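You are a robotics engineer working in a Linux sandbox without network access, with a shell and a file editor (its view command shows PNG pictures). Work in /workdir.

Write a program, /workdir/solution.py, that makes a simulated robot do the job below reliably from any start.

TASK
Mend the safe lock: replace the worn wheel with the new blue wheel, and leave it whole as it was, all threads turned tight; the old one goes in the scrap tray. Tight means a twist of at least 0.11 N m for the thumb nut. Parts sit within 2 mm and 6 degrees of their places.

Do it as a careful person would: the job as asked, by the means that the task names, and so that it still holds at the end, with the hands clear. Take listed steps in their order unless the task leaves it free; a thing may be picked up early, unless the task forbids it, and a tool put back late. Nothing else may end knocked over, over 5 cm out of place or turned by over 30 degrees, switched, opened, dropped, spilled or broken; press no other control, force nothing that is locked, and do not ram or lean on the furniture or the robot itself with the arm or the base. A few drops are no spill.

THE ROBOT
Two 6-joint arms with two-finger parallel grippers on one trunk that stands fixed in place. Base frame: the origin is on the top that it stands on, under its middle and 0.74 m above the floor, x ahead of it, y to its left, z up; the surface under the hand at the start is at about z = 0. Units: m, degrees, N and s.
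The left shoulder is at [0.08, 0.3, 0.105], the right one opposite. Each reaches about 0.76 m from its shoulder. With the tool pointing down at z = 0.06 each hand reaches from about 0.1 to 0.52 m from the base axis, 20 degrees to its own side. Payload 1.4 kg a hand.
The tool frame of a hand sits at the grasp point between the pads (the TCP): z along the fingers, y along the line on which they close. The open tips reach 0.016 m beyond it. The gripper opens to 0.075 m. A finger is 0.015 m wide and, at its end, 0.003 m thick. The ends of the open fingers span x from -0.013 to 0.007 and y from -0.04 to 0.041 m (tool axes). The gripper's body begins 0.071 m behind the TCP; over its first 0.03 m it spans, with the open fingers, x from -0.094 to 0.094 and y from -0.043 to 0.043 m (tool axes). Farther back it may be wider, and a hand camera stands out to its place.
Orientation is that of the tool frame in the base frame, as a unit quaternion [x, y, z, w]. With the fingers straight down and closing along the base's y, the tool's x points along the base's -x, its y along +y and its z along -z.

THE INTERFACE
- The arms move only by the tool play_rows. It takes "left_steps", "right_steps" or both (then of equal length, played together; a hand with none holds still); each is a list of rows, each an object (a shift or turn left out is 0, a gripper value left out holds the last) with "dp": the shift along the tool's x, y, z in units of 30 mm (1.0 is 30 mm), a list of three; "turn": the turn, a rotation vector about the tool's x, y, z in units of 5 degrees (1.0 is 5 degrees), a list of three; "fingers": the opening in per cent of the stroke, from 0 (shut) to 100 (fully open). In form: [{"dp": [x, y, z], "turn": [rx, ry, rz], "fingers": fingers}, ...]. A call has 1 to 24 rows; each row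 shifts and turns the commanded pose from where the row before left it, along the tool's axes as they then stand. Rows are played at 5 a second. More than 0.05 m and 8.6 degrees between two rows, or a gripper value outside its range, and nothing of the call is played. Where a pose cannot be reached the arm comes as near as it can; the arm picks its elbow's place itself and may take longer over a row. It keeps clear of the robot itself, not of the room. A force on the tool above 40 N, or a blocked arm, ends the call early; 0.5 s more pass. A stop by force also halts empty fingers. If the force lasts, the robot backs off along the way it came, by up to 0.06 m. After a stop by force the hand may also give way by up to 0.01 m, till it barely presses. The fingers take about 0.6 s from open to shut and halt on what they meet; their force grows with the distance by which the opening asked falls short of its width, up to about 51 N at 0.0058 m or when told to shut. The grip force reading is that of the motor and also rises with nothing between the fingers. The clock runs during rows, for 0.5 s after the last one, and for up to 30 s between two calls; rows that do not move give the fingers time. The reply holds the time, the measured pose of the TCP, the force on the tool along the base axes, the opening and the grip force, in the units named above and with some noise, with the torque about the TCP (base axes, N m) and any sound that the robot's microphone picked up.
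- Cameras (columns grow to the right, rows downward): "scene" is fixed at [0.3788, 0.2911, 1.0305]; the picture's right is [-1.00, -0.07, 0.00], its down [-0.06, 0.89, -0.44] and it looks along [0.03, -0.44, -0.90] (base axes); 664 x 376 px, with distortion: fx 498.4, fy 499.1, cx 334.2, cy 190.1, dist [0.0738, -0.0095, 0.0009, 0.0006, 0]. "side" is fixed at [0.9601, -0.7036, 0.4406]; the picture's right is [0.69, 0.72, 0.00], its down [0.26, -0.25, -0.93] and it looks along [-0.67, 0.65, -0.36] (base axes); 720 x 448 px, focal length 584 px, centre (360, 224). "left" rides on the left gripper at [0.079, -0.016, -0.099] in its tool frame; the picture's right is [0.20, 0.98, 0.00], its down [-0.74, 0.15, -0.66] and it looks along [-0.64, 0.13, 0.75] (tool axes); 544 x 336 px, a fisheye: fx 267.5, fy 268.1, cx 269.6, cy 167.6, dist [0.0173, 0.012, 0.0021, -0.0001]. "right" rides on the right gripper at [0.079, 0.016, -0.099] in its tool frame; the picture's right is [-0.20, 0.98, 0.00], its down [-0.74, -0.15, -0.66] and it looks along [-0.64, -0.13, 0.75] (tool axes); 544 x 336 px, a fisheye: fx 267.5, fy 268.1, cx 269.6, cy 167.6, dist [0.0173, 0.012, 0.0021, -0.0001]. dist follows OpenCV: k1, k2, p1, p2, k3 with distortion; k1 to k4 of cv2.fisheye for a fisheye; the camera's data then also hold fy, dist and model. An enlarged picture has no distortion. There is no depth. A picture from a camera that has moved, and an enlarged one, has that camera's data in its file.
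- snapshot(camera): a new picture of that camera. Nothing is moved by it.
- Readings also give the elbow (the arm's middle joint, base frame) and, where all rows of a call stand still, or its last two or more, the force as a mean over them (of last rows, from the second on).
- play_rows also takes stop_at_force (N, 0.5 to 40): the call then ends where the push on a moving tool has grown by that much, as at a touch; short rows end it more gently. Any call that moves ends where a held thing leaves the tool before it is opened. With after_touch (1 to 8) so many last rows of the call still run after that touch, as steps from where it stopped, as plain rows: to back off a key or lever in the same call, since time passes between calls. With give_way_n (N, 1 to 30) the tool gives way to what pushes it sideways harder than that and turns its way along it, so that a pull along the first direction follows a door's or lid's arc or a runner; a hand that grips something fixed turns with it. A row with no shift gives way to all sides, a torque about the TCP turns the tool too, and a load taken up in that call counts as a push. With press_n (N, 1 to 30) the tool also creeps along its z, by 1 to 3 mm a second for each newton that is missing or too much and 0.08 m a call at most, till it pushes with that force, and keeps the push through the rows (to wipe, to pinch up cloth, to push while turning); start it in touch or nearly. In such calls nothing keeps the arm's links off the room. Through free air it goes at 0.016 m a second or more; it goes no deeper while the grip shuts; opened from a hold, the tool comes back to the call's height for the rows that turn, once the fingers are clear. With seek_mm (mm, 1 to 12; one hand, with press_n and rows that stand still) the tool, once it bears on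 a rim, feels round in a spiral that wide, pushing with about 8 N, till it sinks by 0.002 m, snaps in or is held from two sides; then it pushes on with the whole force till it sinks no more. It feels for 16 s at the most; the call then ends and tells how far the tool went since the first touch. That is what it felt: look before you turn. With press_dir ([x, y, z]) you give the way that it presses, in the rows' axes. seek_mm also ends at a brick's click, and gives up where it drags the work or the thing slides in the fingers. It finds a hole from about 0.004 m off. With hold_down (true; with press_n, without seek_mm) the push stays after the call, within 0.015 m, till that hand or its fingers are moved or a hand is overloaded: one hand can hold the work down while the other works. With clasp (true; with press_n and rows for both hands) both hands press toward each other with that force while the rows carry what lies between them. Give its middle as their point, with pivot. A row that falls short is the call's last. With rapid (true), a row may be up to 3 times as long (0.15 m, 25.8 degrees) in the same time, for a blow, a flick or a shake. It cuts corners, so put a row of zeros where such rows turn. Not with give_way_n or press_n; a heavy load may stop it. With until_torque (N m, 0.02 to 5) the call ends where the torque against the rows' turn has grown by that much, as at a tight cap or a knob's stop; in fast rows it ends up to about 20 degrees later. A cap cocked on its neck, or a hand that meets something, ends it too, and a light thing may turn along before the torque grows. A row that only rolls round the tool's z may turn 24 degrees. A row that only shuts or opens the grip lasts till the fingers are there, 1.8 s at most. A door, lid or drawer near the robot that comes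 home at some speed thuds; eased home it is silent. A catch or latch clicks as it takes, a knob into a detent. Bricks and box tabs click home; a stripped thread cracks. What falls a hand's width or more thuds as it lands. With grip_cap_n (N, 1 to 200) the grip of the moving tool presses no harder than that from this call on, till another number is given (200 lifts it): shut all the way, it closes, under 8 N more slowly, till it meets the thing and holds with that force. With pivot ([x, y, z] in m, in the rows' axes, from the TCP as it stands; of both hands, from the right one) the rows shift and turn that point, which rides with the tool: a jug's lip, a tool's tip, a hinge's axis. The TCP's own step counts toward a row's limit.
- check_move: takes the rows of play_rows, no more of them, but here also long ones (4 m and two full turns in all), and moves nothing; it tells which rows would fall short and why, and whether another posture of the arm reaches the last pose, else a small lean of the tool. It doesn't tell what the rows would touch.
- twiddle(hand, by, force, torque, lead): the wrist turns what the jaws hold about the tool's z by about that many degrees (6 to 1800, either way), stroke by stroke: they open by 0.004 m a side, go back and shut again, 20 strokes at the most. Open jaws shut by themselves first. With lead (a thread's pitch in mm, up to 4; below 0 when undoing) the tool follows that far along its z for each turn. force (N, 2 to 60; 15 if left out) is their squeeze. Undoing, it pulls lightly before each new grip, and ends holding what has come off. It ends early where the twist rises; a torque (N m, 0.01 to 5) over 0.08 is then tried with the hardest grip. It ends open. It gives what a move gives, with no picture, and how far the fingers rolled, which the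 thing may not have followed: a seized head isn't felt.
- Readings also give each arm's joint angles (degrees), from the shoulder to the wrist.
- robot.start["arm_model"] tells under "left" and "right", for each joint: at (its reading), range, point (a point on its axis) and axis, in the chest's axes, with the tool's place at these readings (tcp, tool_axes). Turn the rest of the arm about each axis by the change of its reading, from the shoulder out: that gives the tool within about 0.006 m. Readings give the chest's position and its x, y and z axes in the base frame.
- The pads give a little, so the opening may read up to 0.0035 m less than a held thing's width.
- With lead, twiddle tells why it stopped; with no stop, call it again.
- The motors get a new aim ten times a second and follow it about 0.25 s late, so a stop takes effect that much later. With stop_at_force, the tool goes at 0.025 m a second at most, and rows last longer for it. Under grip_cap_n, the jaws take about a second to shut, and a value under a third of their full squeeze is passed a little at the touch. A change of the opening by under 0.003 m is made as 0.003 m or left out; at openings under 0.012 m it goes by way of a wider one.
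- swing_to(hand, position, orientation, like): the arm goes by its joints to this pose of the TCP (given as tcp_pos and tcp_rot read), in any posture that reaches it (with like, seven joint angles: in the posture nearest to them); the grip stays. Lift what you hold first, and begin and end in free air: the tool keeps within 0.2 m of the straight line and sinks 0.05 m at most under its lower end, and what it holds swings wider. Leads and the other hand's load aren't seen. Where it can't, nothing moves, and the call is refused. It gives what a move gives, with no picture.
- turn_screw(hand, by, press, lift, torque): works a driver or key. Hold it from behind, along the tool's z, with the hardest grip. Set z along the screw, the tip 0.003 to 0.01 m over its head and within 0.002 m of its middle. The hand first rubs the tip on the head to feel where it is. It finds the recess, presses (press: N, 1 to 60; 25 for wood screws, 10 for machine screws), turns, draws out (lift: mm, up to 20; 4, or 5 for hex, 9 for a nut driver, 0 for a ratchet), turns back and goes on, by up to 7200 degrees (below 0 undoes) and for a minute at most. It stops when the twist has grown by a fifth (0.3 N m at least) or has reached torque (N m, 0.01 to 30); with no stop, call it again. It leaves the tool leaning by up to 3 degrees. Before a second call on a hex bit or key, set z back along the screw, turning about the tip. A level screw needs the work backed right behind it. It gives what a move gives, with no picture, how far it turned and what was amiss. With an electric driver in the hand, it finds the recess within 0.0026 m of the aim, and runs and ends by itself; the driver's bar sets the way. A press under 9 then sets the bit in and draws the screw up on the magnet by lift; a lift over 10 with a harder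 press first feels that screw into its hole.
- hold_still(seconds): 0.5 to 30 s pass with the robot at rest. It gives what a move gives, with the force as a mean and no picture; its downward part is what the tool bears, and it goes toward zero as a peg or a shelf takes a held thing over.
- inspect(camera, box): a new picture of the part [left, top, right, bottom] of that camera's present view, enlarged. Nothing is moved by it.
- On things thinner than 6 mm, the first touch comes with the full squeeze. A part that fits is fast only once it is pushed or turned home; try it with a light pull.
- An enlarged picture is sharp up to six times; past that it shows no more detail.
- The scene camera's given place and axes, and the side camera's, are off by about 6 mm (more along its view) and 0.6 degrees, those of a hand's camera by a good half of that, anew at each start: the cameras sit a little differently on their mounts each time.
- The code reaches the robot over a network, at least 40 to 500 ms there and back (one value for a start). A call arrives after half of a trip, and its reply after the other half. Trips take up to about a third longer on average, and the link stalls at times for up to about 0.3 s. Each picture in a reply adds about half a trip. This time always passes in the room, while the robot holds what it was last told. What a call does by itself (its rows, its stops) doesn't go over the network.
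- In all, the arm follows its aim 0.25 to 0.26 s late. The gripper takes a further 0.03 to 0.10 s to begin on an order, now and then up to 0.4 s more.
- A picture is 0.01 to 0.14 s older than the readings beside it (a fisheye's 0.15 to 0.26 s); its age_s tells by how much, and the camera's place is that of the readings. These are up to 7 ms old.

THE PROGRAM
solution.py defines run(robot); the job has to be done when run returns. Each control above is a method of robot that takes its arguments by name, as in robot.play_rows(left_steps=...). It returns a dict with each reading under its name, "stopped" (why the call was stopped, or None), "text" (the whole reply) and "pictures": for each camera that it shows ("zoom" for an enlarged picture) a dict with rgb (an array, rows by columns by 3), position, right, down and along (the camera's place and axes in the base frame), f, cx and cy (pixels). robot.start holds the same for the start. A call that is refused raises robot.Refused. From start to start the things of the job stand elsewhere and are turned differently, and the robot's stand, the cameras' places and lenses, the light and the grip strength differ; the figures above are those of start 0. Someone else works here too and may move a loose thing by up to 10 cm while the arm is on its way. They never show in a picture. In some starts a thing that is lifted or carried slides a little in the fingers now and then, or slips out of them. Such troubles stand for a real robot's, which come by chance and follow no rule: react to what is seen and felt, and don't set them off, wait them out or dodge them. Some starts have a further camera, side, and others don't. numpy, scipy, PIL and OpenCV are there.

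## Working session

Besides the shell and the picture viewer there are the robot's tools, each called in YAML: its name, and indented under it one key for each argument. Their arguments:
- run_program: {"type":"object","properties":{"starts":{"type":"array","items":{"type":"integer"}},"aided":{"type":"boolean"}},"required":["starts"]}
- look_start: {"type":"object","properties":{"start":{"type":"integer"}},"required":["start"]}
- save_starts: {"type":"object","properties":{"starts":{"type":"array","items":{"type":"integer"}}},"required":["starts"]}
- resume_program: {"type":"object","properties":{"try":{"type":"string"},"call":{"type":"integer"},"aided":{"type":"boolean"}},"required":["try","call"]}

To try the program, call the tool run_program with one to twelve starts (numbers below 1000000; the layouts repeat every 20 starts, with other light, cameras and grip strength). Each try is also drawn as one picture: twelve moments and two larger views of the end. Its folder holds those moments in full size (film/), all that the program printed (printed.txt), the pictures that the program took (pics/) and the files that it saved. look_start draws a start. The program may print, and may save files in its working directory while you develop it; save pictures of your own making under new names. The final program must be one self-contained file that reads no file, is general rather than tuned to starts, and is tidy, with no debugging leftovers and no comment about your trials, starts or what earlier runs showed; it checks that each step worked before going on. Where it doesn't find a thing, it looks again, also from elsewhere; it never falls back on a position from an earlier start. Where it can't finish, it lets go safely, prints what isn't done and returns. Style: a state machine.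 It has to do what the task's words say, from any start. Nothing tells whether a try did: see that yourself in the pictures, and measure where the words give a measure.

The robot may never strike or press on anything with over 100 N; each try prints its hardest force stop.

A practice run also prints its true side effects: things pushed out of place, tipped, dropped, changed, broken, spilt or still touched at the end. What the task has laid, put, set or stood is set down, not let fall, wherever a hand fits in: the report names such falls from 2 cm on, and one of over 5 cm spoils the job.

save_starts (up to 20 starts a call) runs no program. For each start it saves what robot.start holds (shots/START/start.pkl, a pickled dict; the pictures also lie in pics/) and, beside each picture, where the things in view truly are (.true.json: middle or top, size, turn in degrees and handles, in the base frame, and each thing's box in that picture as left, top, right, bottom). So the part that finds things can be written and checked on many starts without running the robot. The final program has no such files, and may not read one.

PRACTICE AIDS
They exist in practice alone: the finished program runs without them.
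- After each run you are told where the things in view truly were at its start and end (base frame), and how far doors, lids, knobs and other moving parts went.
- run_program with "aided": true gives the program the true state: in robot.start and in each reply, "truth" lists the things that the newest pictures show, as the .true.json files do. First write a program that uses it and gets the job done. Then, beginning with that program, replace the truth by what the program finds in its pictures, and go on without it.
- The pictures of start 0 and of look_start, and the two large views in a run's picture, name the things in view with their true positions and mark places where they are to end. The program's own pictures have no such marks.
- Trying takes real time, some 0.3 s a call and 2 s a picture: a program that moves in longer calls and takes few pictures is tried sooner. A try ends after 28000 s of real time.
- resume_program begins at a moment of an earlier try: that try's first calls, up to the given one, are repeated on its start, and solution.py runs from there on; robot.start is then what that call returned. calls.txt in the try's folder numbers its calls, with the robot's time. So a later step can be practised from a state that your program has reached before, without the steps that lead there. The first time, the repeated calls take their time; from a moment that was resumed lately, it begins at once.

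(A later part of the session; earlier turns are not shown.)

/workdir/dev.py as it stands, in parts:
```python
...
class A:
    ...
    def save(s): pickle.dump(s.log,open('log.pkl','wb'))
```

```bash
cd /workdir; ls runs/074_start502 runs/074_start502/pics | head -40; cat pm.py; cat src/b_vision.py
```

```text
runs/074_start502:
calls.txt
film
film.png
pics
printed.txt
solution.py

runs/074_start502/pics:
000_left.json
000_left.png
000_right.json
000_right.png
000_scene.json
000_scene.png
000_side.json
000_side.png
001_zoom.json
001_zoom.png
002_zoom.json
002_zoom.png
003_zoom.json
003_zoom.png
004_zoom.json
004_zoom.png
005_zoom.json
005_zoom.png
009_zoom.json
009_zoom.png
010_zoom.json
010_zoom.png
011_zoom.json
011_zoom.png
012_zoom.json
012_zoom.png
013_zoom.json
013_zoom.png
014_zoom.json
014_zoom.png
015_zoom.json
import sys,os,glob
from PIL import Image,ImageDraw
run=sys.argv[1]; ns=sys.argv[2:]
W=H=300; C=min(5,len(ns))
m=Image.new('RGB',(W*C,H*((len(ns)+C-1)//C)))
for i,n in enumerate(ns):
    im=Image.open(glob.glob(f'/workdir/runs/{run}/pics/{int(n):03d}_*.png')[0]).convert('RGB'); im.thumbnail((W,H)); ImageDraw.Draw(im).text((3,3),str(n),fill=(255,255,0)); m.paste(im,(i%C*W,i//C*H))
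m.save('/workdir/v/m.png')


# ---------------------------------------------------------------- shapes

# How a material differs from its surroundings, as weights on relative red, green and blue.
GREEN = (-2.6, 2.0, 0.6)
BRASS = (1.3, 0.3, -1.4)
GOLD = (1.0, 0.6, -1.0)
BLUE = (-1.2, 0.0, 1.2)
RED = (1.6, -1.6, 0.0)
BRIGHT = (0.2, 0.2, 0.5)
DARK = (-0.2, -0.7, 0.0)
LIT = (0.4, 0.4, 0.0)
ANY = (0.0, 0.0, 0.0)


class Prism:
    """An upright convex body, or with no height a flat mark, and the edges that it shows."""

    def __init__(self, outline, normals, heights, tint, crease=None, foot=True):
        self.outline, self.normals = outline, normals
        self.low, self.high = heights
        self.tint, self.crease, self.foot = tint, crease, foot
        every = max(1, len(outline) // 24)
        sides = np.unique(np.c_[normals, (normals * outline).sum(1)][::every].round(6), axis=0)
        lids = [[0, 0, 1, self.high], [0, 0, -1, -self.low]]
        self.walls = np.r_[np.insert(sides, 2, 0, axis=1), lids] if self.high > self.low else None

    def edges(self, eye):
        facing = ((eye[:2] - self.outline) * self.normals).sum(1) > 0
        normals = np.c_[self.normals, np.zeros(len(facing))]
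        tangents = np.cross(UP, normals)
        found = []
        for level, up in (self.high, 1), (self.low, -1):
            rim = np.c_[self.outline, np.full(len(facing), level)]
            if self.high == self.low:
                edge_on = abs(unit(eye - rim.mean(0))[2]) < 0.15
                return [] if edge_on else [(rim, tangents, -normals, self.tint)]
            if (eye[2] - level) * up > 0:
                found += [(rim[side], tangents[side], -normals[side], tint)
                          for side, tint in ((~facing, self.tint), (facing, self.crease))]
            elif self.foot or up > 0:
                found.append((rim[facing], tangents[facing], -up * UP, self.tint))
        levels = np.arange(self.low + 1.2 * MM, self.high - 0.8 * MM, 2 * MM)
        for i in np.flatnonzero(facing != np.roll(facing, 1)):
            pair = self.normals[[i - 1, i]]
            corner = np.linalg.solve(pair, (pair * self.outline[[i - 1, i]]).sum(1))
            found.append((np.c_[np.tile(corner, (len(levels), 1)), levels], UP,
                          -normals[i] - normals[i - 1], self.tint))
        return found


def disc(x, y, radius, heights, tint, **options):
    """A cylinder; all measures in mm."""
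    angles = np.linspace(0, 2 * np.pi, 24 * int(np.clip(radius / 4, 1, 3)), endpoint=False)
    normals = np.c_[np.cos(angles), np.sin(angles)]
    return Prism((normals * radius + (x, y)) * MM, normals, np.multiply(heights, MM), tint, **options)


def block(x, y, half, heights, tint, rounding=0, **options):
    """A box with the given half length and half width; all measures in mm."""
    outline, normals = [], []
    for nx, ny in (1, 0), (0, 1), (-1, 0), (0, -1):
        reach = half[abs(nx)] - max(2, rounding)
        for along in np.linspace(-reach, reach, int(reach / 1.5) + 2):
            outline.append((x + nx * half[0] - ny * along, y + ny * half[1] + nx * along))
            normals.append((nx, ny))
        centre = np.subtract(outline[-1], (nx * rounding, ny * rounding))
        for angle in np.arctan2(ny, nx) + np.arange(15, 90 if rounding else 0, 15) * DEG:
            normals.append((np.cos(angle), np.sin(angle)))
            outline.append(centre + np.multiply(normals[-1], rounding))
    return Prism(np.array(outline) * MM, np.array(normals, float), np.multiply(heights, MM), tint, **options)


class Wedge:
    """A convex body given by its corners; it only blocks the sight."""

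    def __init__(self, corners):
        self.corners = np.multiply(corners, MM)
        self.walls = np.unique(ConvexHull(self.corners).equations.round(6), axis=0) * (1, 1, 1, -1)

    def edges(self, eye):
        return []


class Line:
    """A straight edge that shows from where the camera sits; measures in mm."""

    walls = None

    def __init__(self, start, end, inward, count, tint):
        self.row = np.linspace(start, end, count) * MM, unit(np.subtract(end, start)), np.array(inward), tint

    def edges(self, eye):
        return [self.row]


def opposite(tint):
    return tuple(-weight for weight in tint)


def strength(change, tints):
    """How well a relative change of colour agrees with a tint."""
    return np.where(tints.any(-1), (change * tints).sum(-1), 0.7 * length(change))


def hidden(points, eye, walls, margin):
    """Which of the points lie behind the convex body with these walls; it never hides what lies on it."""
    gap = walls[:, 3] + np.where(walls[:, 2] > 0.99, -abs(margin), margin) - points @ walls[:, :3].T
    rate = (eye - points) @ walls[:, :3].T
    hit = gap / np.where(abs(rate) < 1e-9, 1e-9, rate)
    enter = np.where(rate <= -1e-9, hit, 0).max(1)
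    leave = np.where(rate > -1e-9, hit, 1).min(1)
    return np.maximum(enter, 0) < leave


class Shape:
    """Prisms, each with its place in the shape's own frame."""

    def __init__(self, *prisms):
        self.pieces = [(np.eye(4), prism) for prism in prisms]

    def joined(self, *placed):
        """This shape together with others, each given with its place."""
        whole = Shape()
        whole.pieces = self.pieces + [(place @ at, prism) for other, place in placed for at, prism in other.pieces]
        return whole

    def rims(self):
        """Points round the ends of its bodies."""
        return np.vstack([carry(at, np.insert(prism.outline, 2, level, axis=1))
                          for at, prism in self.pieces for level in (prism.low, prism.high)])

    def hides(self, points, eye, margin):
        covered = np.zeros(len(points), bool)
        for at, prism in self.pieces:
            if prism.walls is not None:
                back = inverse(at)
                covered |= hidden(carry(back, points), carry(back, eye), prism.walls, margin)
        return covered

    def gap(self, points):
        """About how near the nearest of the points comes; below 0 if it is inside."""
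        gaps = [(carry(inverse(at), points) @ prism.walls[:, :3].T - prism.walls[:, 3]).max(1).min()
                for at, prism in self.pieces if prism.walls is not None]
        return min(gaps)

    def edges(self, eye):
        rows = []
        for at, prism in self.pieces:
            for points, tangents, inward, tint in prism.edges(carry(inverse(at), eye)):
                if tint and len(points):
                    columns = carry(at, points), tangents @ at[:3, :3].T, inward @ at[:3, :3].T, tint
                    rows.append(np.hstack([np.broadcast_to(column, points.shape) for column in columns]))
        rows = np.vstack(rows)
        return rows[~self.hides(rows[:, :3], eye, -0.25 * MM)]


# ---------------------------------------------------------------- pictures

Match = namedtuple("Match", "pose share count")


class View:
    """An undistorted picture, where it was taken from, and what blocks its sight."""

    def __init__(self, picture, pose, blockers=()):
        self.image = picture["rgb"].astype(np.float32)
        self.f = picture["f"]
        self.centre = np.array([picture["cx"], picture["cy"]]) - 0.5
        self.size = np.array(self.image.shape[1::-1])
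        self.pose, self.blockers = pose, blockers

    def project(self, points):
        local = carry(inverse(self.pose), points)
        return local[..., :2] / np.maximum(local[..., 2:], 1e-3) * self.f + self.centre

    def inside(self, pixels, border=3):
        return ((pixels > border) & (pixels < self.size - 1 - border)).all(-1)

    def blocked(self, points, margin=1.2 * MM):
        covered = np.zeros(len(points), bool)
        for shape, pose in self.blockers:
            back = inverse(pose)
            covered |= shape.hides(carry(back, points), carry(back, self.pose[:3, 3]), margin)
        return covered

    def pixels_per_metre(self, pose):
        return self.f / max(carry(inverse(self.pose), pose[:3, 3])[2], 0.05)

    def sample(self, pixels):
        pixels = pixels.astype(np.float32)
        return cv2.remap(self.image, pixels[..., 0], pixels[..., 1], cv2.INTER_LINEAR, borderMode=cv2.BORDER_REPLICATE)

    def outline(self, shape, pose, clipped=True):
        """The shape's edges in sight: points, their pixels, normals into the shape, and tints."""
        rows = shape.edges(carry(inverse(pose), self.pose[:3, 3]))
        points = carry(pose, rows[:, :3])
        pixels = self.project(points)
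        along, inward = (self.project(points + 1e-4 * rows[:, k:k + 3] @ pose[:3, :3].T) - pixels for k in (3, 6))
        normals = unit(along)[:, ::-1] * (1, -1)
        normals *= np.where((normals * inward).sum(1) < 0, -1, 1)[:, None]
        keep = self.inside(pixels) & ~self.blocked(points) if clipped else slice(None)
        return rows[keep, :3], pixels[keep], normals[keep], rows[keep, 9:]

    def steps(self, pixels, normals, tints, reach):
        """How far along each normal the best colour step lies, and how strong it is."""
        offsets = np.arange(-reach - 4, reach + 4.01, 0.5)
        line = pixels[:, None] + offsets[None, :, None] * normals[:, None]
        across = (normals[:, ::-1] * (1, -1))[:, None]
        profile = sum(self.sample(line + k * across) for k in (-1.2, 0, 1.2)) / 3
        taps = np.arange(-3, 3.01, 0.5)
        kernel = taps * np.exp(-taps ** 2 / 2)
        windows = np.lib.stride_tricks.sliding_window_view(profile, len(taps), axis=1)
        change = windows @ (kernel / kernel[taps > 0].sum())
        offsets = offsets[6:-6]
        tinted = strength(change / (windows.mean(-1) + 8), tints[:, None])
        crisp = length(change)
        peak = (crisp[:, 1:-1] >= crisp[:, :-2]) & (crisp[:, 1:-1] > crisp[:, 2:])
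        merit = np.clip(tinted[:, 1:-1], 0, 0.45) * np.exp(-(offsets[1:-1] / reach) ** 2) * peak
        rows, best = np.arange(len(pixels)), merit.argmax(1) + 1
        before, at, after = (crisp[rows, best + k] for k in (-1, 0, 1))
        fine = 0.25 * (before - after) / np.minimum(before - 2 * at + after, -1e-6)
        return offsets[best] + np.clip(fine, -0.25, 0.25), tinted[rows, best] * (merit.max(1) > 0)

    def hits(self, shape, pose):
        """For each of the shape's edge points in sight, whether the picture has an edge there."""
        _, pixels, normals, tints = self.outline(shape, pose)
        if not len(pixels):
            return np.zeros(0, bool)
        miss, clearness = self.steps(pixels, normals, tints, 3)
        return (abs(miss) < 2) & (clearness > 0.1)


def camera_pose(picture):
    axes = np.array([picture[name] for name in ("right", "down", "along")], float).T
    return frame(picture["position"], Rotation.from_matrix(axes).as_matrix())


def fit(shape, guess, view, slack, reach=4 * MM):
    """Move the shape till its edges lie on the picture's edges.

    slack holds how far the guess may be off along and about its own axes, in mm and degrees.
    """
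    trust = np.diag(1 / (np.array(slack) * np.repeat([MM, DEG], 3)) ** 2)
    pose, moves = guess, [nudged(np.eye(4), step) for step in np.eye(6) * 1e-5]
    for narrowing in 1, 1, 0.6, 0.35, 0.2, 0.1, 0.1:
        points, pixels, normals, tints = view.outline(shape, pose)
        if not len(points):
            return Match(guess, 0.0, 0)
        scale = view.pixels_per_metre(pose)
        span = max(2.0, round(reach * narrowing * scale))
        miss, clearness = view.steps(pixels, normals, tints, span)
        slope = np.stack([((view.project(carry(pose @ move, points)) - pixels) * normals).sum(1)
                          for move in moves], 1) / 1e-5
        weight, limit = np.clip((clearness - 0.05) / 0.12, 0, 1), max(0.6, span / 4)
        drift = inverse(guess) @ pose
        drift = np.r_[drift[:3, 3], turn_vector(drift)]
        step = np.zeros(6)
        for softening in 4, 2, 1, 1, 1:
            robust = weight / (1 + ((miss - slope @ step) / (limit * softening)) ** 2) ** 2 / (limit + 0.4) ** 2
            normal = slope.T @ (slope * robust[:, None]) + trust
            step = np.linalg.solve(normal, slope.T @ (robust * miss) - trust @ drift)
        pose = pose @ nudged(np.eye(4), step)
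    count = int(((abs(miss - slope @ step) < max(1.3, 0.3 * MM * scale)) & (weight > 0.3)).sum())
    return Match(pose, count / len(miss), count)


def best_of(matches):
    return max(matches, key=lambda match: match.count * match.share)


def scan(shape, guess, view, span, step, yaws=(0.0,), best=1):
    """Slide the shape over its level round the guess; gives the poses that match the picture best."""
    blur = max(1.0, 0.7 * step * view.pixels_per_metre(guess))
    tones = cv2.GaussianBlur(np.log(view.image + 8), (0, 0), blur)
    gradient = np.stack(np.gradient(tones, axis=(1, 0)), -1) * blur * 2.5
    ticks = np.arange(-span, span + step / 2, step)
    shifts = np.array([(x, y, 0) for x in ticks for y in ticks])
    scores = []
    for yaw in yaws:
        pose = guess @ upright((0, 0, 0), yaw)
        points, _, normals, tints = view.outline(shape, pose, clipped=False)
        chosen = np.unique(np.linspace(0, len(points) - 1, 140).astype(int))
        pixels = view.project(carry(pose, points[chosen])[None] + shifts[:, None])
        column, row = np.moveaxis(np.clip(pixels.round().astype(int), 0, view.size - 1), -1, 0)
        response = strength(np.einsum("gnca,na->gnc", gradient[row, column], normals[chosen]), tints[chosen])
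        scores.append((np.clip(response / 0.25, -0.5, 1) * view.inside(pixels)).mean(1))
    scores, poses = np.array(scores), []
    for _ in range(best):
        i, j = np.unravel_index(scores.argmax(), scores.shape)
        poses.append(shifted(guess @ upright((0, 0, 0), yaws[i]), shifts[j]))
        scores[:, length(shifts - shifts[j]) < 4 * step] = -1
    return poses


def level_grid(centre, span, step, height):
    ticks = np.arange(-span, span + step / 2, step)
    return np.stack(np.broadcast_arrays(centre[0] + ticks[:, None], centre[1] + ticks, height), -1)


def patches(view, tint, radius, centre, span):
    """Places round the centre, on its level, where a patch of this tint and size stands out; the clearest first."""
    points = level_grid(centre, span, radius / 4, centre[2])
    pixels = view.project(points)
    tones = np.log(view.sample(pixels) + 8)
    change = cv2.GaussianBlur(tones, (0, 0), 2.5) - cv2.GaussianBlur(tones, (0, 0), 8)
    score = strength(change, np.array(tint)) * view.inside(pixels)
    peaks = (score == cv2.dilate(score, np.ones((13, 13)))) & (score > 0.02)
    return points[peaks][np.argsort(-score[peaks])]


def notch_turn(view, pose, part):
    """How far the part is turned from the pose, going by the notch in its rim; 0 if that does not stand out."""
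    width, depth, angle = part.notch
    floor, across = part.radius - depth, np.array([-3, -1, 1, 3]) * 0.4 * MM
    deep, wide = np.linspace(floor + 0.6 * MM, part.radius - 0.9 * MM, 7), np.linspace(-0.37, 0.37, 7) * width
    rows = [[(r, side * width / 2 + out, part.height) for r in deep] for side in (-1, 1) for out in across]
    rows += [[(floor + out, y, part.height) for y in wide] for out in across]
    turns = np.arange(-180, 180, 0.5) * DEG
    points = carry(pose, np.einsum("aij,nj->ani", turn(UP * (turns[:, None] + angle)), np.reshape(rows, (-1, 3))))
    tones = np.log(view.sample(view.project(points)) + 8).reshape(len(turns), 3, 4, 7, 3)
    jumps = length(np.diff(tones - 0.6 * tones.mean(-1, keepdims=True), axis=2))
    sides = np.sqrt(np.clip(jumps[:, :, 1] - (jumps[:, :, 0] + jumps[:, :, 2]) / 4, 0, 0.3).mean(2))
    seen = ~view.blocked(points.reshape(-1, 3), 0.5 * MM).reshape(len(turns), -1).any(1)
    scores = sum(np.roll(sides.prod(1) * seen, k) for k in (-1, 0, 1))
    best = turns[scores.argmax()]
    return best * (scores.max() > 2.5 * scores[abs(wrapped(turns - best)) > 30 * DEG].max() + 0.003)
```

```bash
cd /workdir && cat src/e_bench.py src/c_models.py
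```

```text
# ---------------------------------------------------------------- what lies where

GOOD_SHARE = 0.6
SEARCH_SPAN = 0.13
GRID_STEP = 5 * MM
GRID = level_grid((0, 0), 0.45, GRID_STEP, 0.0)


class Bench:
    """What is known of the things on the bench, and the ways of seeing them."""

    def __init__(self, robot):
        self.scene, self.arm = SceneCamera(robot), None
        self.places, self.seated, self.doubted = {}, set(), []
        self.held = self.in_hand = self.leaflet = None
        self.once_bare = False

    def seat(self, part):
        return self.places[BASE] @ part.seat

    def held_pose(self):
        return self.arm.pose() @ self.in_hand

    def view(self, eye, points, subjects=()):
        picture, camera = eye.look(points)
        blockers = [(thing.shape, pose) for thing, pose in self.places.items()
                    if thing not in subjects and thing not in (STAND, TRAY)]
        if eye is self.arm:
            tool = camera @ inverse(eye.mount)
            blockers.append((finger_bodies(eye.opening()), tool))
            if self.held and self.held not in subjects:
                blockers.append((self.held.shape, tool @ self.in_hand))
        return View(picture, camera, blockers)

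    def sight_tool(self, room=10 * MM):
        """Where the tool is believed to be, and where it truly is, going by the lock, which is screwed down."""
        lock = self.places[BASE]
        shape = BASE.shape.joined(*((part.shape, inverse(lock) @ pose)
                                    for part, pose in self.places.items() if part in self.seated))
        view = self.view(self.arm, BASE.cage(lock, room), self.seated | {BASE})
        tool, in_sight = view.pose @ inverse(self.arm.mount), len(view.outline(shape, lock)[0])
        if in_sight < 25 and self.held is HOOD:
            return tool, tool
        slack = (10, 10, 10, 3, 3, 3) if in_sight > 150 else (1.5, 1.5, 1.5, 0.3, 0.3, 0.4)
        match = fit(shape, lock, view, slack)
        if match.share < 0.8 and in_sight > 150:
            guesses = scan(shape, lock, view, room + 15 * MM, 2.5 * MM, np.arange(-6, 7, 3) * DEG, best=3)
            rough = [fit(shape, guess, view, slack, 7 * MM).pose for guess in guesses]
            match = best_of([match] + [fit(shape, pose, view, slack) for pose in rough])
        if match.share < GOOD_SHARE:
            raise Trouble("the hand camera does not make out the lock")
        return tool, lock @ inverse(match.pose) @ tool

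    def see_lock(self, room=10 * MM):
        self.arm.learn(*self.sight_tool(room))

    def see_held(self):
        """Learn how the held part sits between the fingers; tells whether it was made out."""
        part = self.held
        view = self.view(self.arm, part.cage(self.held_pose(), 8 * MM), [part])
        tool, shape = view.pose @ inverse(self.arm.mount), Shape().joined((part.shape, self.in_hand))
        match = fit(shape, tool, view, (3, 1, 2, 0.7, 2, 0.5), 3 * MM)
        if match.share < 0.8:
            pad, slides = frame((0, 0, TIP - 4 * MM)), np.arange(0, part.height - part.hold, 3 * MM)
            for pivot, slide in itertools.product((0, -8, 8, -16, 16), slides):
                guess = tool @ pad @ frame((0, 0, slide), turn((0, pivot * DEG, 0))) @ inverse(pad)
                other = fit(shape, guess, view, (4, 1, 4, 0.7, 6, 0.5), 4 * MM)
                match = other if other.count > 1.1 * match.count and other.share > 0.7 else match
        if match.share < 0.5:
            return False
        spin = 0.0 if part.notch is None else notch_turn(view, match.pose @ self.in_hand, part)
        self.in_hand = inverse(tool) @ match.pose @ self.in_hand @ upright((0, 0, 0), spin)
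        if abs(spin) > 10 * DEG:
            raise Trouble(f"the notch of the {part.name} lies elsewhere than thought")
        return True

    def match(self, thing, guess, view, eye, span, any_turn):
        """The best fit of the thing's outline within span of the guess."""
        step = max(span / 16, thing.radius / 35, 0.6 * MM)

        def best_near(start, sway):
            slack = (5, 5, 4 if eye is self.arm else 10, sway, sway, 5 if thing.period else 0.01)
            poses = scan(thing.shape, start, view, span, step, thing.yaws(step, any_turn), best=2)
            poses += [pose @ upright((0, 0, 0), np.pi) for pose in poses if thing.period > np.pi]
            if thing is TRAY:
                poses += [fit(thing.shape, pose, view, (15, 15, 12, 1.5, 1.5, 5), 16 * MM).pose for pose in poses]
            return best_of(fit(thing.shape, pose, view, slack, 2 * MM + step) for pose in poses)

        level = best_near(upright(guess[:3, 3], yaw_of(guess)), 0.7)
        aslant = best_near(guess, 4) if tilt_of(guess) > LEVEL else level
        return aslant if aslant.share > level.share + 0.08 else level

    def recognise(self, thing, guess, eye, span, any_turn=False, least=GOOD_SHARE):
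        """Look for the thing within span of the guess, and note its place if it is there."""
        view = self.view(eye, thing.cage(guess, span + any_turn * (thing.radius - thing.width / 2)), [thing])
        pose, share, count = match = self.match(thing, guess, view, eye, span, any_turn)
        if share < least or count < 0.35 * len(view.outline(thing.shape, pose, clipped=False)[0]):
            return False
        rivals = (self.match(form, guess, view, eye, span + 5 * MM, True)
                  for form in forms_of(thing)[1:] if eye is self.arm and form not in DISCS_ON_RIM)
        if best_of([match, *rivals]) is not match:
            return False
        if eye is not self.arm:
            sight = pose[:3, 3] - view.pose[:3, 3]
            pose = shifted(pose, sight * (guess[2, 3] - pose[2, 3]) / sight[2])
        elif thing.notch is not None:
            pose = pose @ upright((0, 0, 0), notch_turn(view, pose, thing))
        self.places[thing] = pose if tilt_of(pose) > LEVEL and eye is self.arm else upright(pose[:3, 3], yaw_of(pose))
        return True

    def orient_lock(self, lock, eye):
        """The lock's pose with its x toward the bolt, or None if the picture does not tell which end that is."""
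        view, votes = self.view(eye, CLOSED_LOCK.cage(lock, 10 * MM)), 0
        lock = fit(CLOSED_LOCK.shape, lock, view, (10, 10, 10, 1, 1, 2)).pose
        view.blockers = [(HOOD.shape, lock @ HOOD.seat)] + [(nut.shape, lock @ nut.seat) for nut in NUTS]
        ends = {1: lock, -1: lock @ upright((0, 0, 0), np.pi)}
        for way, pose in ends.items():
            bolt, screws = view.hits(Shape(BOLT), pose), view.hits(Shape(*SCREWS[:2]), pose)
            if len(bolt) >= 6 and bolt.mean() > 0.5:
                votes += way
            elif len(bolt) >= 6 and bolt.mean() < 0.25 and screws.sum() > 0.6 * len(screws):
                votes -= way
        return ends.get(np.sign(votes))

    def see(self, thing, span=10 * MM):
        return self.recognise(thing, self.places[thing], self.arm, span)

    def search(self, thing, eye, centre, span):
        """Look over the whole bench round the centre, then closely at the likeliest patches."""
        view = self.view(eye, level_grid(centre, span, span / 2, 0.0).reshape(-1, 3))
        found = patches(view, thing.tint, thing.patch, centre + UP * thing.height, span)
        yaw = yaw_of(self.places.get(BASE, np.eye(4)))
        return any(self.recognise(thing, upright(point - UP * thing.height, yaw), eye, 0.55 * thing.radius, True)
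                   for point in found[:4])

    def find_leaflet(self, eye):
        """Look for the leaflet, which leans back somewhere behind the lock; its frame lies midway along its foot."""
        guess = self.places[BASE] @ frame((0, 0.17, 0))
        view = self.view(eye, np.vstack([level_grid(guess[:3, 3], 0.3, 0.3, z) for z in (0, 0.26)]).reshape(-1, 3))
        poses = scan(LEAFLET, guess, view, 0.18, 8 * MM, np.arange(-30, 31, 3) * DEG, best=4)
        match = best_of(fit(LEAFLET, pose @ frame((0, back * MM, 0)), view, (15, 15, 1, 0.5, 0.5, 5), 10 * MM)
                        for pose in poses for back in (-24, -12, 0, 12))
        seen = match.share > GOOD_SHARE and match.count > 200
        self.leaflet = match.pose if seen else self.leaflet
        return seen

    def room_to_leaflet(self, points):
        """How far the nearest of the points is in front of the leaflet or beside it."""
        x, y, z = carry(inverse(self.leaflet), points).T
        return np.maximum(z / 2 - y, abs(x) - LEAFLET_WIDTH / 2).min()

    def may_lie(self, thing, foot):
        """Whether the thing can have come to rest there."""
        small = thing not in HOODS
        on_post = small and length(foot[:2] - self.places[BASE][:2, 3]) < 8 * MM
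        lowest, highest = WORN_WHEEL.seat[2, 3] - 2 * MM if on_post else -8 * MM, 20 * MM
        for other, pose in self.places.items():
            same_place = length((foot - pose[:3, 3]) * (1, 1, 2)) < 8 * MM
            if small and same_place and other is not thing and isinstance(other, Part):
                return False
            if other not in (thing, TRAY, *self.seated) and other.distance(pose, foot) <= 0:
                lowest = lowest if thing is NEW_WHEEL and other is STAND else max(lowest, pose[2, 3] + 4 * MM)
                highest = max(highest, pose[2, 3] + other.height + 4 * MM)
        highest = 16 * MM if thing in DISCS_ON_RIM else highest
        doubted = any(length(foot - place) < 20 * MM for place in self.doubted)
        return lowest < foot[2] < highest and self.room_to_leaflet(foot) > 0 and not doubted

    def guesses(self, form, view, yaw, middle, span, count):
        """The likeliest poses of the form on the level of the middle, within span of it."""
        step = max(2 * MM, form.radius / 14)
        if form in FALLEN_NUTS:
            feet = patches(view, form.tint, form.patch, middle + UP * form.hold, span) - UP * form.hold
            return [scan(form.shape, upright(foot), view, 6 * step, step, form.yaws(step / 2, True))[0]
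                    for foot in [foot for foot in feet if self.may_lie(form, foot)][:count // 2]]
        poses = scan(form.shape, upright(middle, yaw), view, span, step, form.yaws(step, True), 4 * count)
        return [pose for pose in poses if self.may_lie(form, pose[:3, 3])][:count]

    def look_round(self, thing, eye, pose):
        """Look round that pose for a thing that was moved or has dropped; gives the form in which it lies.

        It most likely lies level, less likely aslant, and least likely stands on a thin rim.
        """
        centre, near, forms = pose[:3, 3], eye is self.arm, forms_of(thing)
        view = self.view(eye, level_grid(centre, SEARCH_SPAN, SEARCH_SPAN / 2, 0.0).reshape(-1, 3))
        areas = [(centre + UP * 2 * MM, SEARCH_SPAN, 6)]
        for base, level in (STAND, 12), (BASE, 8), (BASE, 21), (BASE, 36), (BASE, 52):
            middle = self.places[base][:3, 3] + UP * level * MM
            if near and thing is not TRAY and length(centre - middle) < SEARCH_SPAN + base.radius:
                areas.append((middle, base.length / 2, 2))

        @functools.cache
        def guesses(form):
            return [guess for area in areas for guess in self.guesses(form, view, yaw_of(pose), *area)]

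        level, aslant = [np.zeros(3)], [turn(UP * k * 60 * DEG) @ (25 * DEG, 0, 0) for k in range(6)]
        rounds = [([form for form in forms if form not in DISCS_ON_RIM], level, 0.7),
                  (HOODS if thing is HOOD else [thing], aslant, 15), (set(forms) & set(DISCS_ON_RIM), level, 0.7)]
        for tried, leans, sway in rounds if near else rounds[:1]:
            candidates = []
            for form, guess in ((form, guess) for form in tried for guess in guesses(form)):
                slack = (8, 8, 4, sway, sway, 8 if form.period else 0.01)
                rough = best_of(fit(form.shape, guess @ frame(axes=turn(lean)), view, slack, 5 * MM) for lean in leans)
                place, share, count = fit(form.shape, rough.pose, view, slack, 3 * MM)
                facing = unit(view.pose[:3, 3] - place[:3, 3]) @ place[:3, 2]
                if share > 0.5 and count > 30 and facing > 0.45 and self.may_lie(form, place[:3, 3]):
                    candidates.append((count * share, form, place))
            for _, form, place in sorted(candidates, key=lambda one: -one[0])[:2 + len(tried)]:
                least = GOOD_SHARE if form in FALLEN_NUTS else 0.85 if form in DISCS_ON_RIM else 0.75
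                if self.recognise(form, place, eye, 5 * MM, least=least):
                    if self.may_lie(form, self.places[form][:3, 3]):
                        return form
                    del self.places[form]
        return None

    def work_area(self):
        """The grid's points, and which of them lie in front of the lock and in easy reach."""
        points = carry(self.places[BASE], GRID)
        return points, (GRID[..., 1] < 5 * MM) & (length(points) > 0.15) & (abs(self.arm.reach(points) - 0.32) < 0.115)

    def see_bare(self):
        """Which points of the grid have the bench's own colour just now."""
        points, area = self.work_area()
        view = self.view(self.scene, points[area])
        pixels = view.project(points)
        tones = cv2.GaussianBlur(np.log(view.sample(pixels) + 8), (0, 0), 1)
        tones -= np.median(tones[area & view.inside(pixels)], axis=0)
        light = tones.mean(-1)
        bare = view.inside(pixels) & (length(tones - light[..., None]) < 0.11) & (light > -0.6) & (light < 0.3)
        self.once_bare = self.once_bare | bare
        return bare

    def free_spots(self, part, avoid=()):
        """Bare places for the part, the handiest first; all lie between things that stand on the bench."""
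        points, usable = self.work_area()
        standing = [self.arm.pivots[0], self.arm.pivots[0] * (1, -1, 1)]
        for thing in BASE, TRAY, STAND:
            standing.extend(thing.cage(self.places[thing], 0))
        standing = carry(inverse(self.places[BASE]), standing)
        usable &= ((GRID >= standing.min(0)) & (GRID <= standing.max(0)))[..., :2].all(-1)
        room_now, room_once = (cv2.distanceTransform(mask.astype(np.uint8), cv2.DIST_L2, 5) * GRID_STEP
                               for mask in (self.see_bare(), self.once_bare))
        usable &= room_once > part.radius
        for thing, pose in self.places.items():
            usable &= thing.distance(pose, points) > part.radius + 20 * MM
        cost = length(GRID) + 0.3 * (room_now < part.radius)
        given = list(avoid)
        for point in points[usable][np.argsort(cost[usable])]:
            if all(length(point - other) > 18 * MM for other in given):
                given.append(point)
                yield point


# ---------------------------------------------------------------- the things of the job

class Thing:
    """Something on the bench. Its frame lies at its foot; measures are given in mm.

    patch: the tint and radius of a patch on its top that gives it away from afar.
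    period: the turn in degrees after which it looks the same; 0 for a round thing.
    """

    notch = None

    def __init__(self, name, shape, size, patch, period=0):
        self.name, self.shape, self.period = name, shape, period * DEG
        self.length, self.width, self.height = np.multiply(size, MM)
        self.tint, self.patch = patch[0], patch[1] * MM
        self.radius = np.hypot(self.length, self.width) / 2 if period else self.width / 2

    def distance(self, pose, points):
        """How far the points are from its footprint, seen from above."""
        local = carry(inverse(pose), points)[..., :2]
        if not self.period:
            return length(local) - self.radius
        return length(np.maximum(abs(local) - (self.length / 2, self.width / 2), 0))

    def yaws(self, step, any_turn):
        """The turns at which to try its outline in a scan with that step."""
        sway = self.period / 2 if any_turn else min(self.period, 12 * DEG)
        return np.linspace(-sway, sway, 2 * int(sway * self.radius / (3 * step)) + 1)

    def cage(self, pose, room):
        """Corners of a box that holds it with room to spare."""
        x, y = self.length / 2 + room, self.width / 2 + room
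        return carry(pose, list(itertools.product((-x, x), (-y, y), (0, self.height))))


class Part(Thing):
    """A loose part of the lock.

    hold: how far over its foot the fingertips take it; seat: its place in the lock;
    entry: the height of its foot at which its hole meets the post or stud;
    notch: the width and depth of the notch in its rim, and the angle in degrees at which it lies.
    """

    def __init__(self, name, shape, size, patch, hold, seat, entry, notch=None, period=0):
        super().__init__(name, shape, size, patch, period)
        self.hold, self.entry, self.seat = hold * MM, entry * MM, frame(np.multiply(seat, MM))
        self.notch = None if notch is None else np.multiply(notch, (MM, MM, DEG))


def mark(x, y, radius, height, tint):
    return disc(x, y, radius, (height, height), tint)


def wheel(name, body, face, patch, level, notch_angle):
    shape = Shape(disc(0, 0, 23, (0.1, 7), body), mark(0, 0, 15, 7, face), mark(0, 0, 6.4, 7, ANY))
    return Part(name, shape, (46, 46, 7), patch, hold=1.5, seat=(0, 0, level), entry=48, notch=(6, 4, notch_angle))


class Fallen(Part):
    """A part that has come to rest some other way up, with its own top toward axis.

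    grasps: those from which the hand can bring it nearer to upright, by leaning out by tipping degrees.
    """

    def __init__(self, name, shape, size, patch, hold, period, axis, tipping, grasps):
        super().__init__(name, shape, size, patch, hold, (0, 0, 0), 65, None, period)
        self.axis, self.tipping, self.grasps = np.array(axis), tipping * DEG, [inverse(tool) for tool in grasps]


def toppled(shape, position, degrees):
    return Shape().joined((shape, frame(np.multiply(position, MM), turn(np.multiply(degrees, DEG)))))


def on_rim(name, part, thickness, period):
    across = part.width / MM
    hold, shape = across / 2 - 4.5, toppled(part.shape, (-thickness / 2, 0, across / 2), (0, 90, 0))
    return Fallen(name + " on its rim", shape, (thickness, across, across), (part.tint, part.patch / MM), hold, period,
                  axis=(1, 0, 0), tipping=47, grasps=[tool_at(UP * hold * MM, 0, lean * DEG) for lean in (-15, 0)])


NUT_SHAPE = Shape(disc(0, 0, 12.5, (4.2, 12.7), ANY, crease=ANY), disc(0, 0, 6.4, (0, 4.2), ANY, crease=ANY),
                  mark(0, 0, 2.85, 12.7, ANY), mark(0, 0, 2.85, 0, ANY))
NUTS = [Part(name, NUT_SHAPE, (25, 25, 12.7), (BRASS, 12), hold=4, seat=(x, 0, 52), entry=65)
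        for name, x in (("outer thumb nut", -42), ("bolt-side thumb nut", 42))]
FALLEN_NUTS = [
    Fallen("thumb nut on its head", toppled(NUT_SHAPE, (0, 0, 12.7), (0, 180, 0)), (25, 25, 12.7), (BRASS, 12),
           hold=1.2, period=0, axis=(0, 0, -1), tipping=47,
           grasps=[upright((0, 0, 0), yaw * DEG) @ tool_at((-3 * MM, 0, 4.3 * MM), 0, -34 * DEG)
                   for yaw in range(0, 360, 20)]),
    on_rim("thumb nut", NUTS[0], 17, period=360)]
HOOD_RING = mark(0, 0, 7, 44.3, BRASS), mark(0, 0, 4.9, 44.3, opposite(BRASS))
HOOD = Part("hood", Shape(block(0, 0, (53.9, 28.9), (0, 43.85), DARK, foot=False), *HOOD_RING),
            (108, 58, 44), (DARK, 40), hold=20, seat=(0, 0, 8), entry=24, period=180)
HOOD_ON_SIDE = toppled(Shape(*HOOD_RING), (0, -21.9, 28.9), (-90, 0, 0)).joined(
    (Shape(block(0, 0, (53.9, 21.9), (0, 57.8), DARK)), frame()))
FALLEN_HOOD = Fallen("hood on its side", HOOD_ON_SIDE, (108, 44, 58), (DARK, 40), hold=44, period=360,
                     axis=(0, 1, 0), tipping=62, grasps=[tool_at(UP * 44 * MM, yaw) for yaw in (0, np.pi)])
HOODS = [HOOD, FALLEN_HOOD]
CAM = Part("drive cam", Shape(disc(0, 0, 16.9, (0.5, 7.8), ANY, crease=ANY), mark(0, 0, 6.4, 7.8, ANY)),
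           (34, 34, 7.8), (ANY, 17), hold=2.2, seat=(0, 0, 40), entry=48, notch=(8, 4, 0))
SPACER = Part("spacer", Shape(disc(0, 0, 13, (0, 4), ANY), mark(0, 0, 6.4, 4, ANY)),
              (26, 26, 4), (ANY, 13), hold=0.5, seat=(0, 0, 28.9), entry=48)
RED_WHEEL = wheel("red wheel", GOLD, RED, (RED, 12), 32.9, 220)
WORN_WHEEL = wheel("worn wheel", ANY, ANY, (DARK, 23), 21.6, 140)
NEW_WHEEL = wheel("blue wheel", GOLD, BLUE, (BLUE, 9), 21.6, 140)
DISCS = [CAM, SPACER, RED_WHEEL, WORN_WHEEL, NEW_WHEEL]
DISCS_ON_RIM = [on_rim(part.name, part, part.height / MM, period=180) for part in DISCS]

BOLT = block(51.7, 0, (20.2, 11.8), (8, 16), BRASS, foot=False)
SCREWS = [mark(x, y, 4.45, 9.3, BRIGHT) for x in (84, -84) for y in (-37, 37)]
BASE = Thing("lock", Shape(block(0, 0, (94.85, 47.75), (0, 7.8), GREEN), *SCREWS, BOLT,
                           disc(0, 0, 23, (10.4, 17.3), BRASS), mark(0, 0, 15, 17.3, GREEN),
                           disc(0, 0, 13, (17.5, 21.5), ANY),
                           disc(0, 0, 6, (21.5, 46.4), ANY, foot=False), disc(0, 0, 5, (46.4, 48), None),
                           *(disc(x, 0, 2.5, (8, 52), None) for x in (-42, 42)),
                           *(disc(x, 0, 2.5, (52, 63.5), BRIGHT, foot=False) for x in (-42, 42))),
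             (190, 96, 65), (BRASS, 12), period=360)
CLOSED_LOCK = Thing("lock", BASE.shape.joined(*((part.shape, part.seat) for part in (HOOD, *NUTS))),
                    (190, 96, 65), (BRASS, 12), period=180)
TRAY = Thing("scrap tray", Shape(block(0, 0, (69.3, 54.3), (0, 30), RED, rounding=12)),
             (140, 110, 30), (RED, 50), period=180)
STAND = Thing("stand", Shape(disc(0, 0, 42, (0, 12), None)), (84, 84, 12), (ANY, 30))
LEAFLET_PRINT = Shape(block(0, 152.5, (210, 152.5), (0, 0), BRIGHT), block(124, 47, (68.5, 35.5), (0, 0), DARK))
LEAFLET = Shape().joined((LEAFLET_PRINT, frame(axes=turn((60 * DEG, 0, 0)))))
LEAFLET_WIDTH = 420 * MM
TRAY_FLOOR = 4 * MM
POST_TOP = 48 * MM


def forms_of(thing):
    """The thing itself, then the other ways in which it can lie."""
    for forms in HOODS, *([nut, *FALLEN_NUTS] for nut in NUTS), *zip(DISCS, DISCS_ON_RIM):
        if thing in forms:
            return [thing] + [form for form in forms if form is not thing]
    return [thing]
```

```bash
cd /workdir && head -40 runs/074_start502/calls.txt | cut -c1-160; ls runs/074_start502/pics | grep png | head -30 | tr '\n' ' '; rm -f v/m.png; python3 pm.py 074_start502 0 9 10 11 12 13 14 15 16 17 2>&1 | tail -2
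```

```text
1 0.1 s inspect
2 0.4 s inspect
3 2.6 s inspect
4 3.0 s inspect
5 3.2 s inspect
6 6.9 s swing_to
7 9.4 s play_rows
8 9.6 s inspect
9 9.8 s inspect
10 10.2 s inspect
11 10.6 s inspect
12 10.9 s inspect
13 11.2 s inspect
14 11.5 s inspect
15 14.0 s play_rows
16 15.1 s hold_still
17 15.3 s inspect
18 17.7 s play_rows
19 18.9 s hold_still
20 19.1 s inspect
21 21.3 s play_rows
22 22.5 s hold_still
23 22.6 s inspect
24 27.9 s play_rows
25 29.1 s hold_still
26 29.2 s inspect
27 31.5 s play_rows
28 32.7 s hold_still
29 32.8 s inspect
30 34.3 s play_rows
31 35.2 s play_rows
32 36.0 s swing_to
33 39.5 s play_rows
34 40.7 s hold_still
35 40.9 s inspect
36 43.3 s play_rows
37 44.4 s hold_still
38 44.6 s inspect
39 46.9 s play_rows
40 48.0 s hold_still
000_left.png 000_right.png 000_scene.png 000_side.png 001_zoom.png 002_zoom.png 003_zoom.png 004_zoom.png 005_zoom.png 009_zoom.png 010_zoom.png 011_zoom.png 012_zoom.png 013_zoom.png 014_zoom.png 015_zoom.png 019_zoom.png 022_zoom.png 026_zoom.png 030_zoom.png 033_zoom.png 041_zoom.png 044_zoom.png 048_zoom.png 052_zoom.png 055_zoom.png 063_zoom.png 066_zoom.png 070_zoom.png 074_zoom.png                   ~~~~~~~~~~~~~~~~~~~~~~~~~~~~~~~~~~~~~~~~~~~~~~~~~~~~~~~~~^^^
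IndexError: list index out of range
```

```bash
cd /workdir && rm -f v/m.png; python3 - <<'EOF'
from PIL import Image,ImageDraw
import glob
fs=['000_left']+[f'{n:03d}_zoom' for n in (19,22,26,30,33)]
m=Image.new('RGB',(1650,800))
for i,f in enumerate(fs):
    im=Image.open(f'runs/074_start502/pics/{f}.png').convert('RGB'); print(im.size); im.thumbnail((550,400)); m.paste(im,(i%3*550,i//3*400))
m.save('v/m.png')
EOF
```

```text
(544, 336)
(544, 544)
(544, 544)
(544, 544)
(544, 544)
(544, 544)
```

View /workdir/v/m.png

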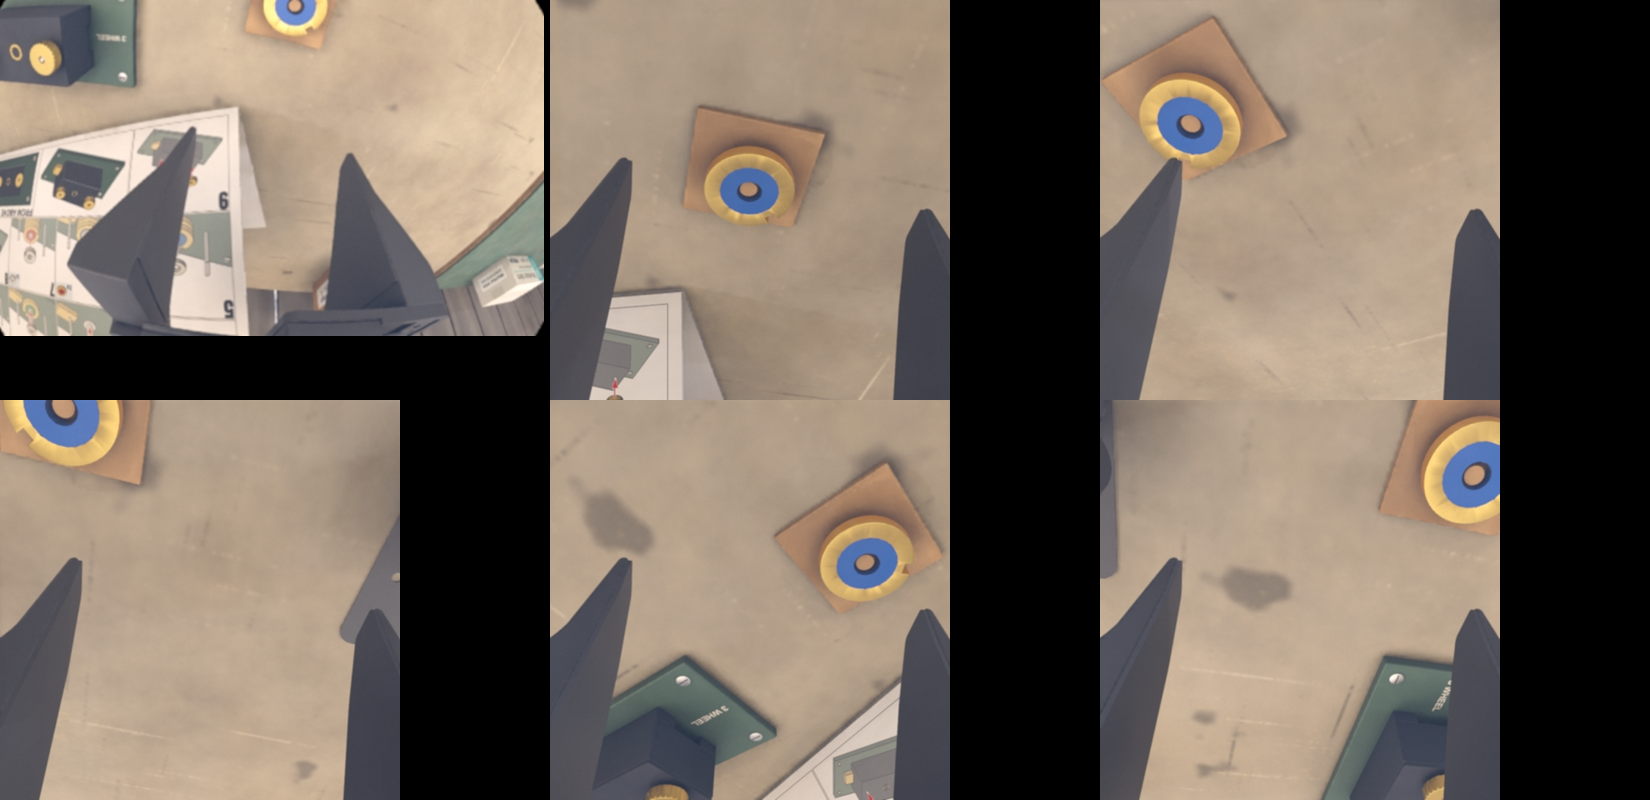

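```bash
cd /workdir && cat runs/074_start502/pics/019_zoom.json; echo; cat runs/074_start502/pics/000_left.json; echo; grep -n "^def \|^class " dbg.py; ls *.py | tr '\n' ' '
```

```text
{"position": [0.0972, 0.2799, 0.2344], "right": [-0.2063, 0.9784, -0.0117], "down": [0.742, 0.1642, 0.65], "along": [0.6379, 0.1254, -0.7598], "f": 675.6, "cx": 301.7, "cy": 321.8, "age_s": 0.224}
{"position": [0.2274, 0.2804, 0.2349], "right": [-0.2068, 0.9783, -0.011], "down": [0.7439, 0.1645, 0.6477], "along": [0.6355, 0.1258, -0.7618], "f": 267.5, "cx": 269.6, "cy": 167.6, "fy": 268.1, "dist": [0.0173, 0.012, 0.0021, -0.0001], "model": "fisheye", "age_s": 0.199}
12:def thing(i): return THINGS[i]
14:def six(d): return np.r_[d[:3]/MM,d[3:]/DEG]
15:class Proxy:
27:def tru(part=None):
30:def wrap(cls,name,after):
38:def best(fits): 
41:def install():
116:def main(robot,saved=None,stop=None,prepare=None,most=10):
dbg.py dev.py dr.py e1.py e10.py e11.py e12.py e13.py e14.py e15.py e16.py e17.py e18.py e19.py e2.py e20.py e21.py e22.py e23.py e24.py e25.py e26.py e27.py e28.py e29.py e3.py e4.py e5.py e6.py e7.py e8.py e9.py exp60.py exp70.py exp71.py exp72.py inner.py kin.py lib.py mont.py pm.py solution.py st.py sub.py t1.py t10.py t11.py t12.py t13.py t2.py t20.py t21.py t22.py t23.py t24.py t25.py t3.py t30.py t31.py t32.py t4.py t40.py t41.py t42.py t43.py t44.py t45.py t46.py t47.py t48.py t5.py t50.py t51.py t52.py t6.py t60.py t61.py t62.py t63.py t7.py t71.py t72.py t73.py t74.py t75.py t76.py t77.py t78.py t79.py t8.py t80.py t9.py t90.py tools.py unused.py 
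```

save_starts:
  starts: [502,506]

```text
shots/502: start.pkl, pics/000_scene.true.json, pics/000_right.true.json, pics/000_left.true.json, pics/000_side.true.json
shots/506: start.pkl, pics/000_scene.true.json, pics/000_right.true.json, pics/000_left.true.json, pics/000_side.true.json
```

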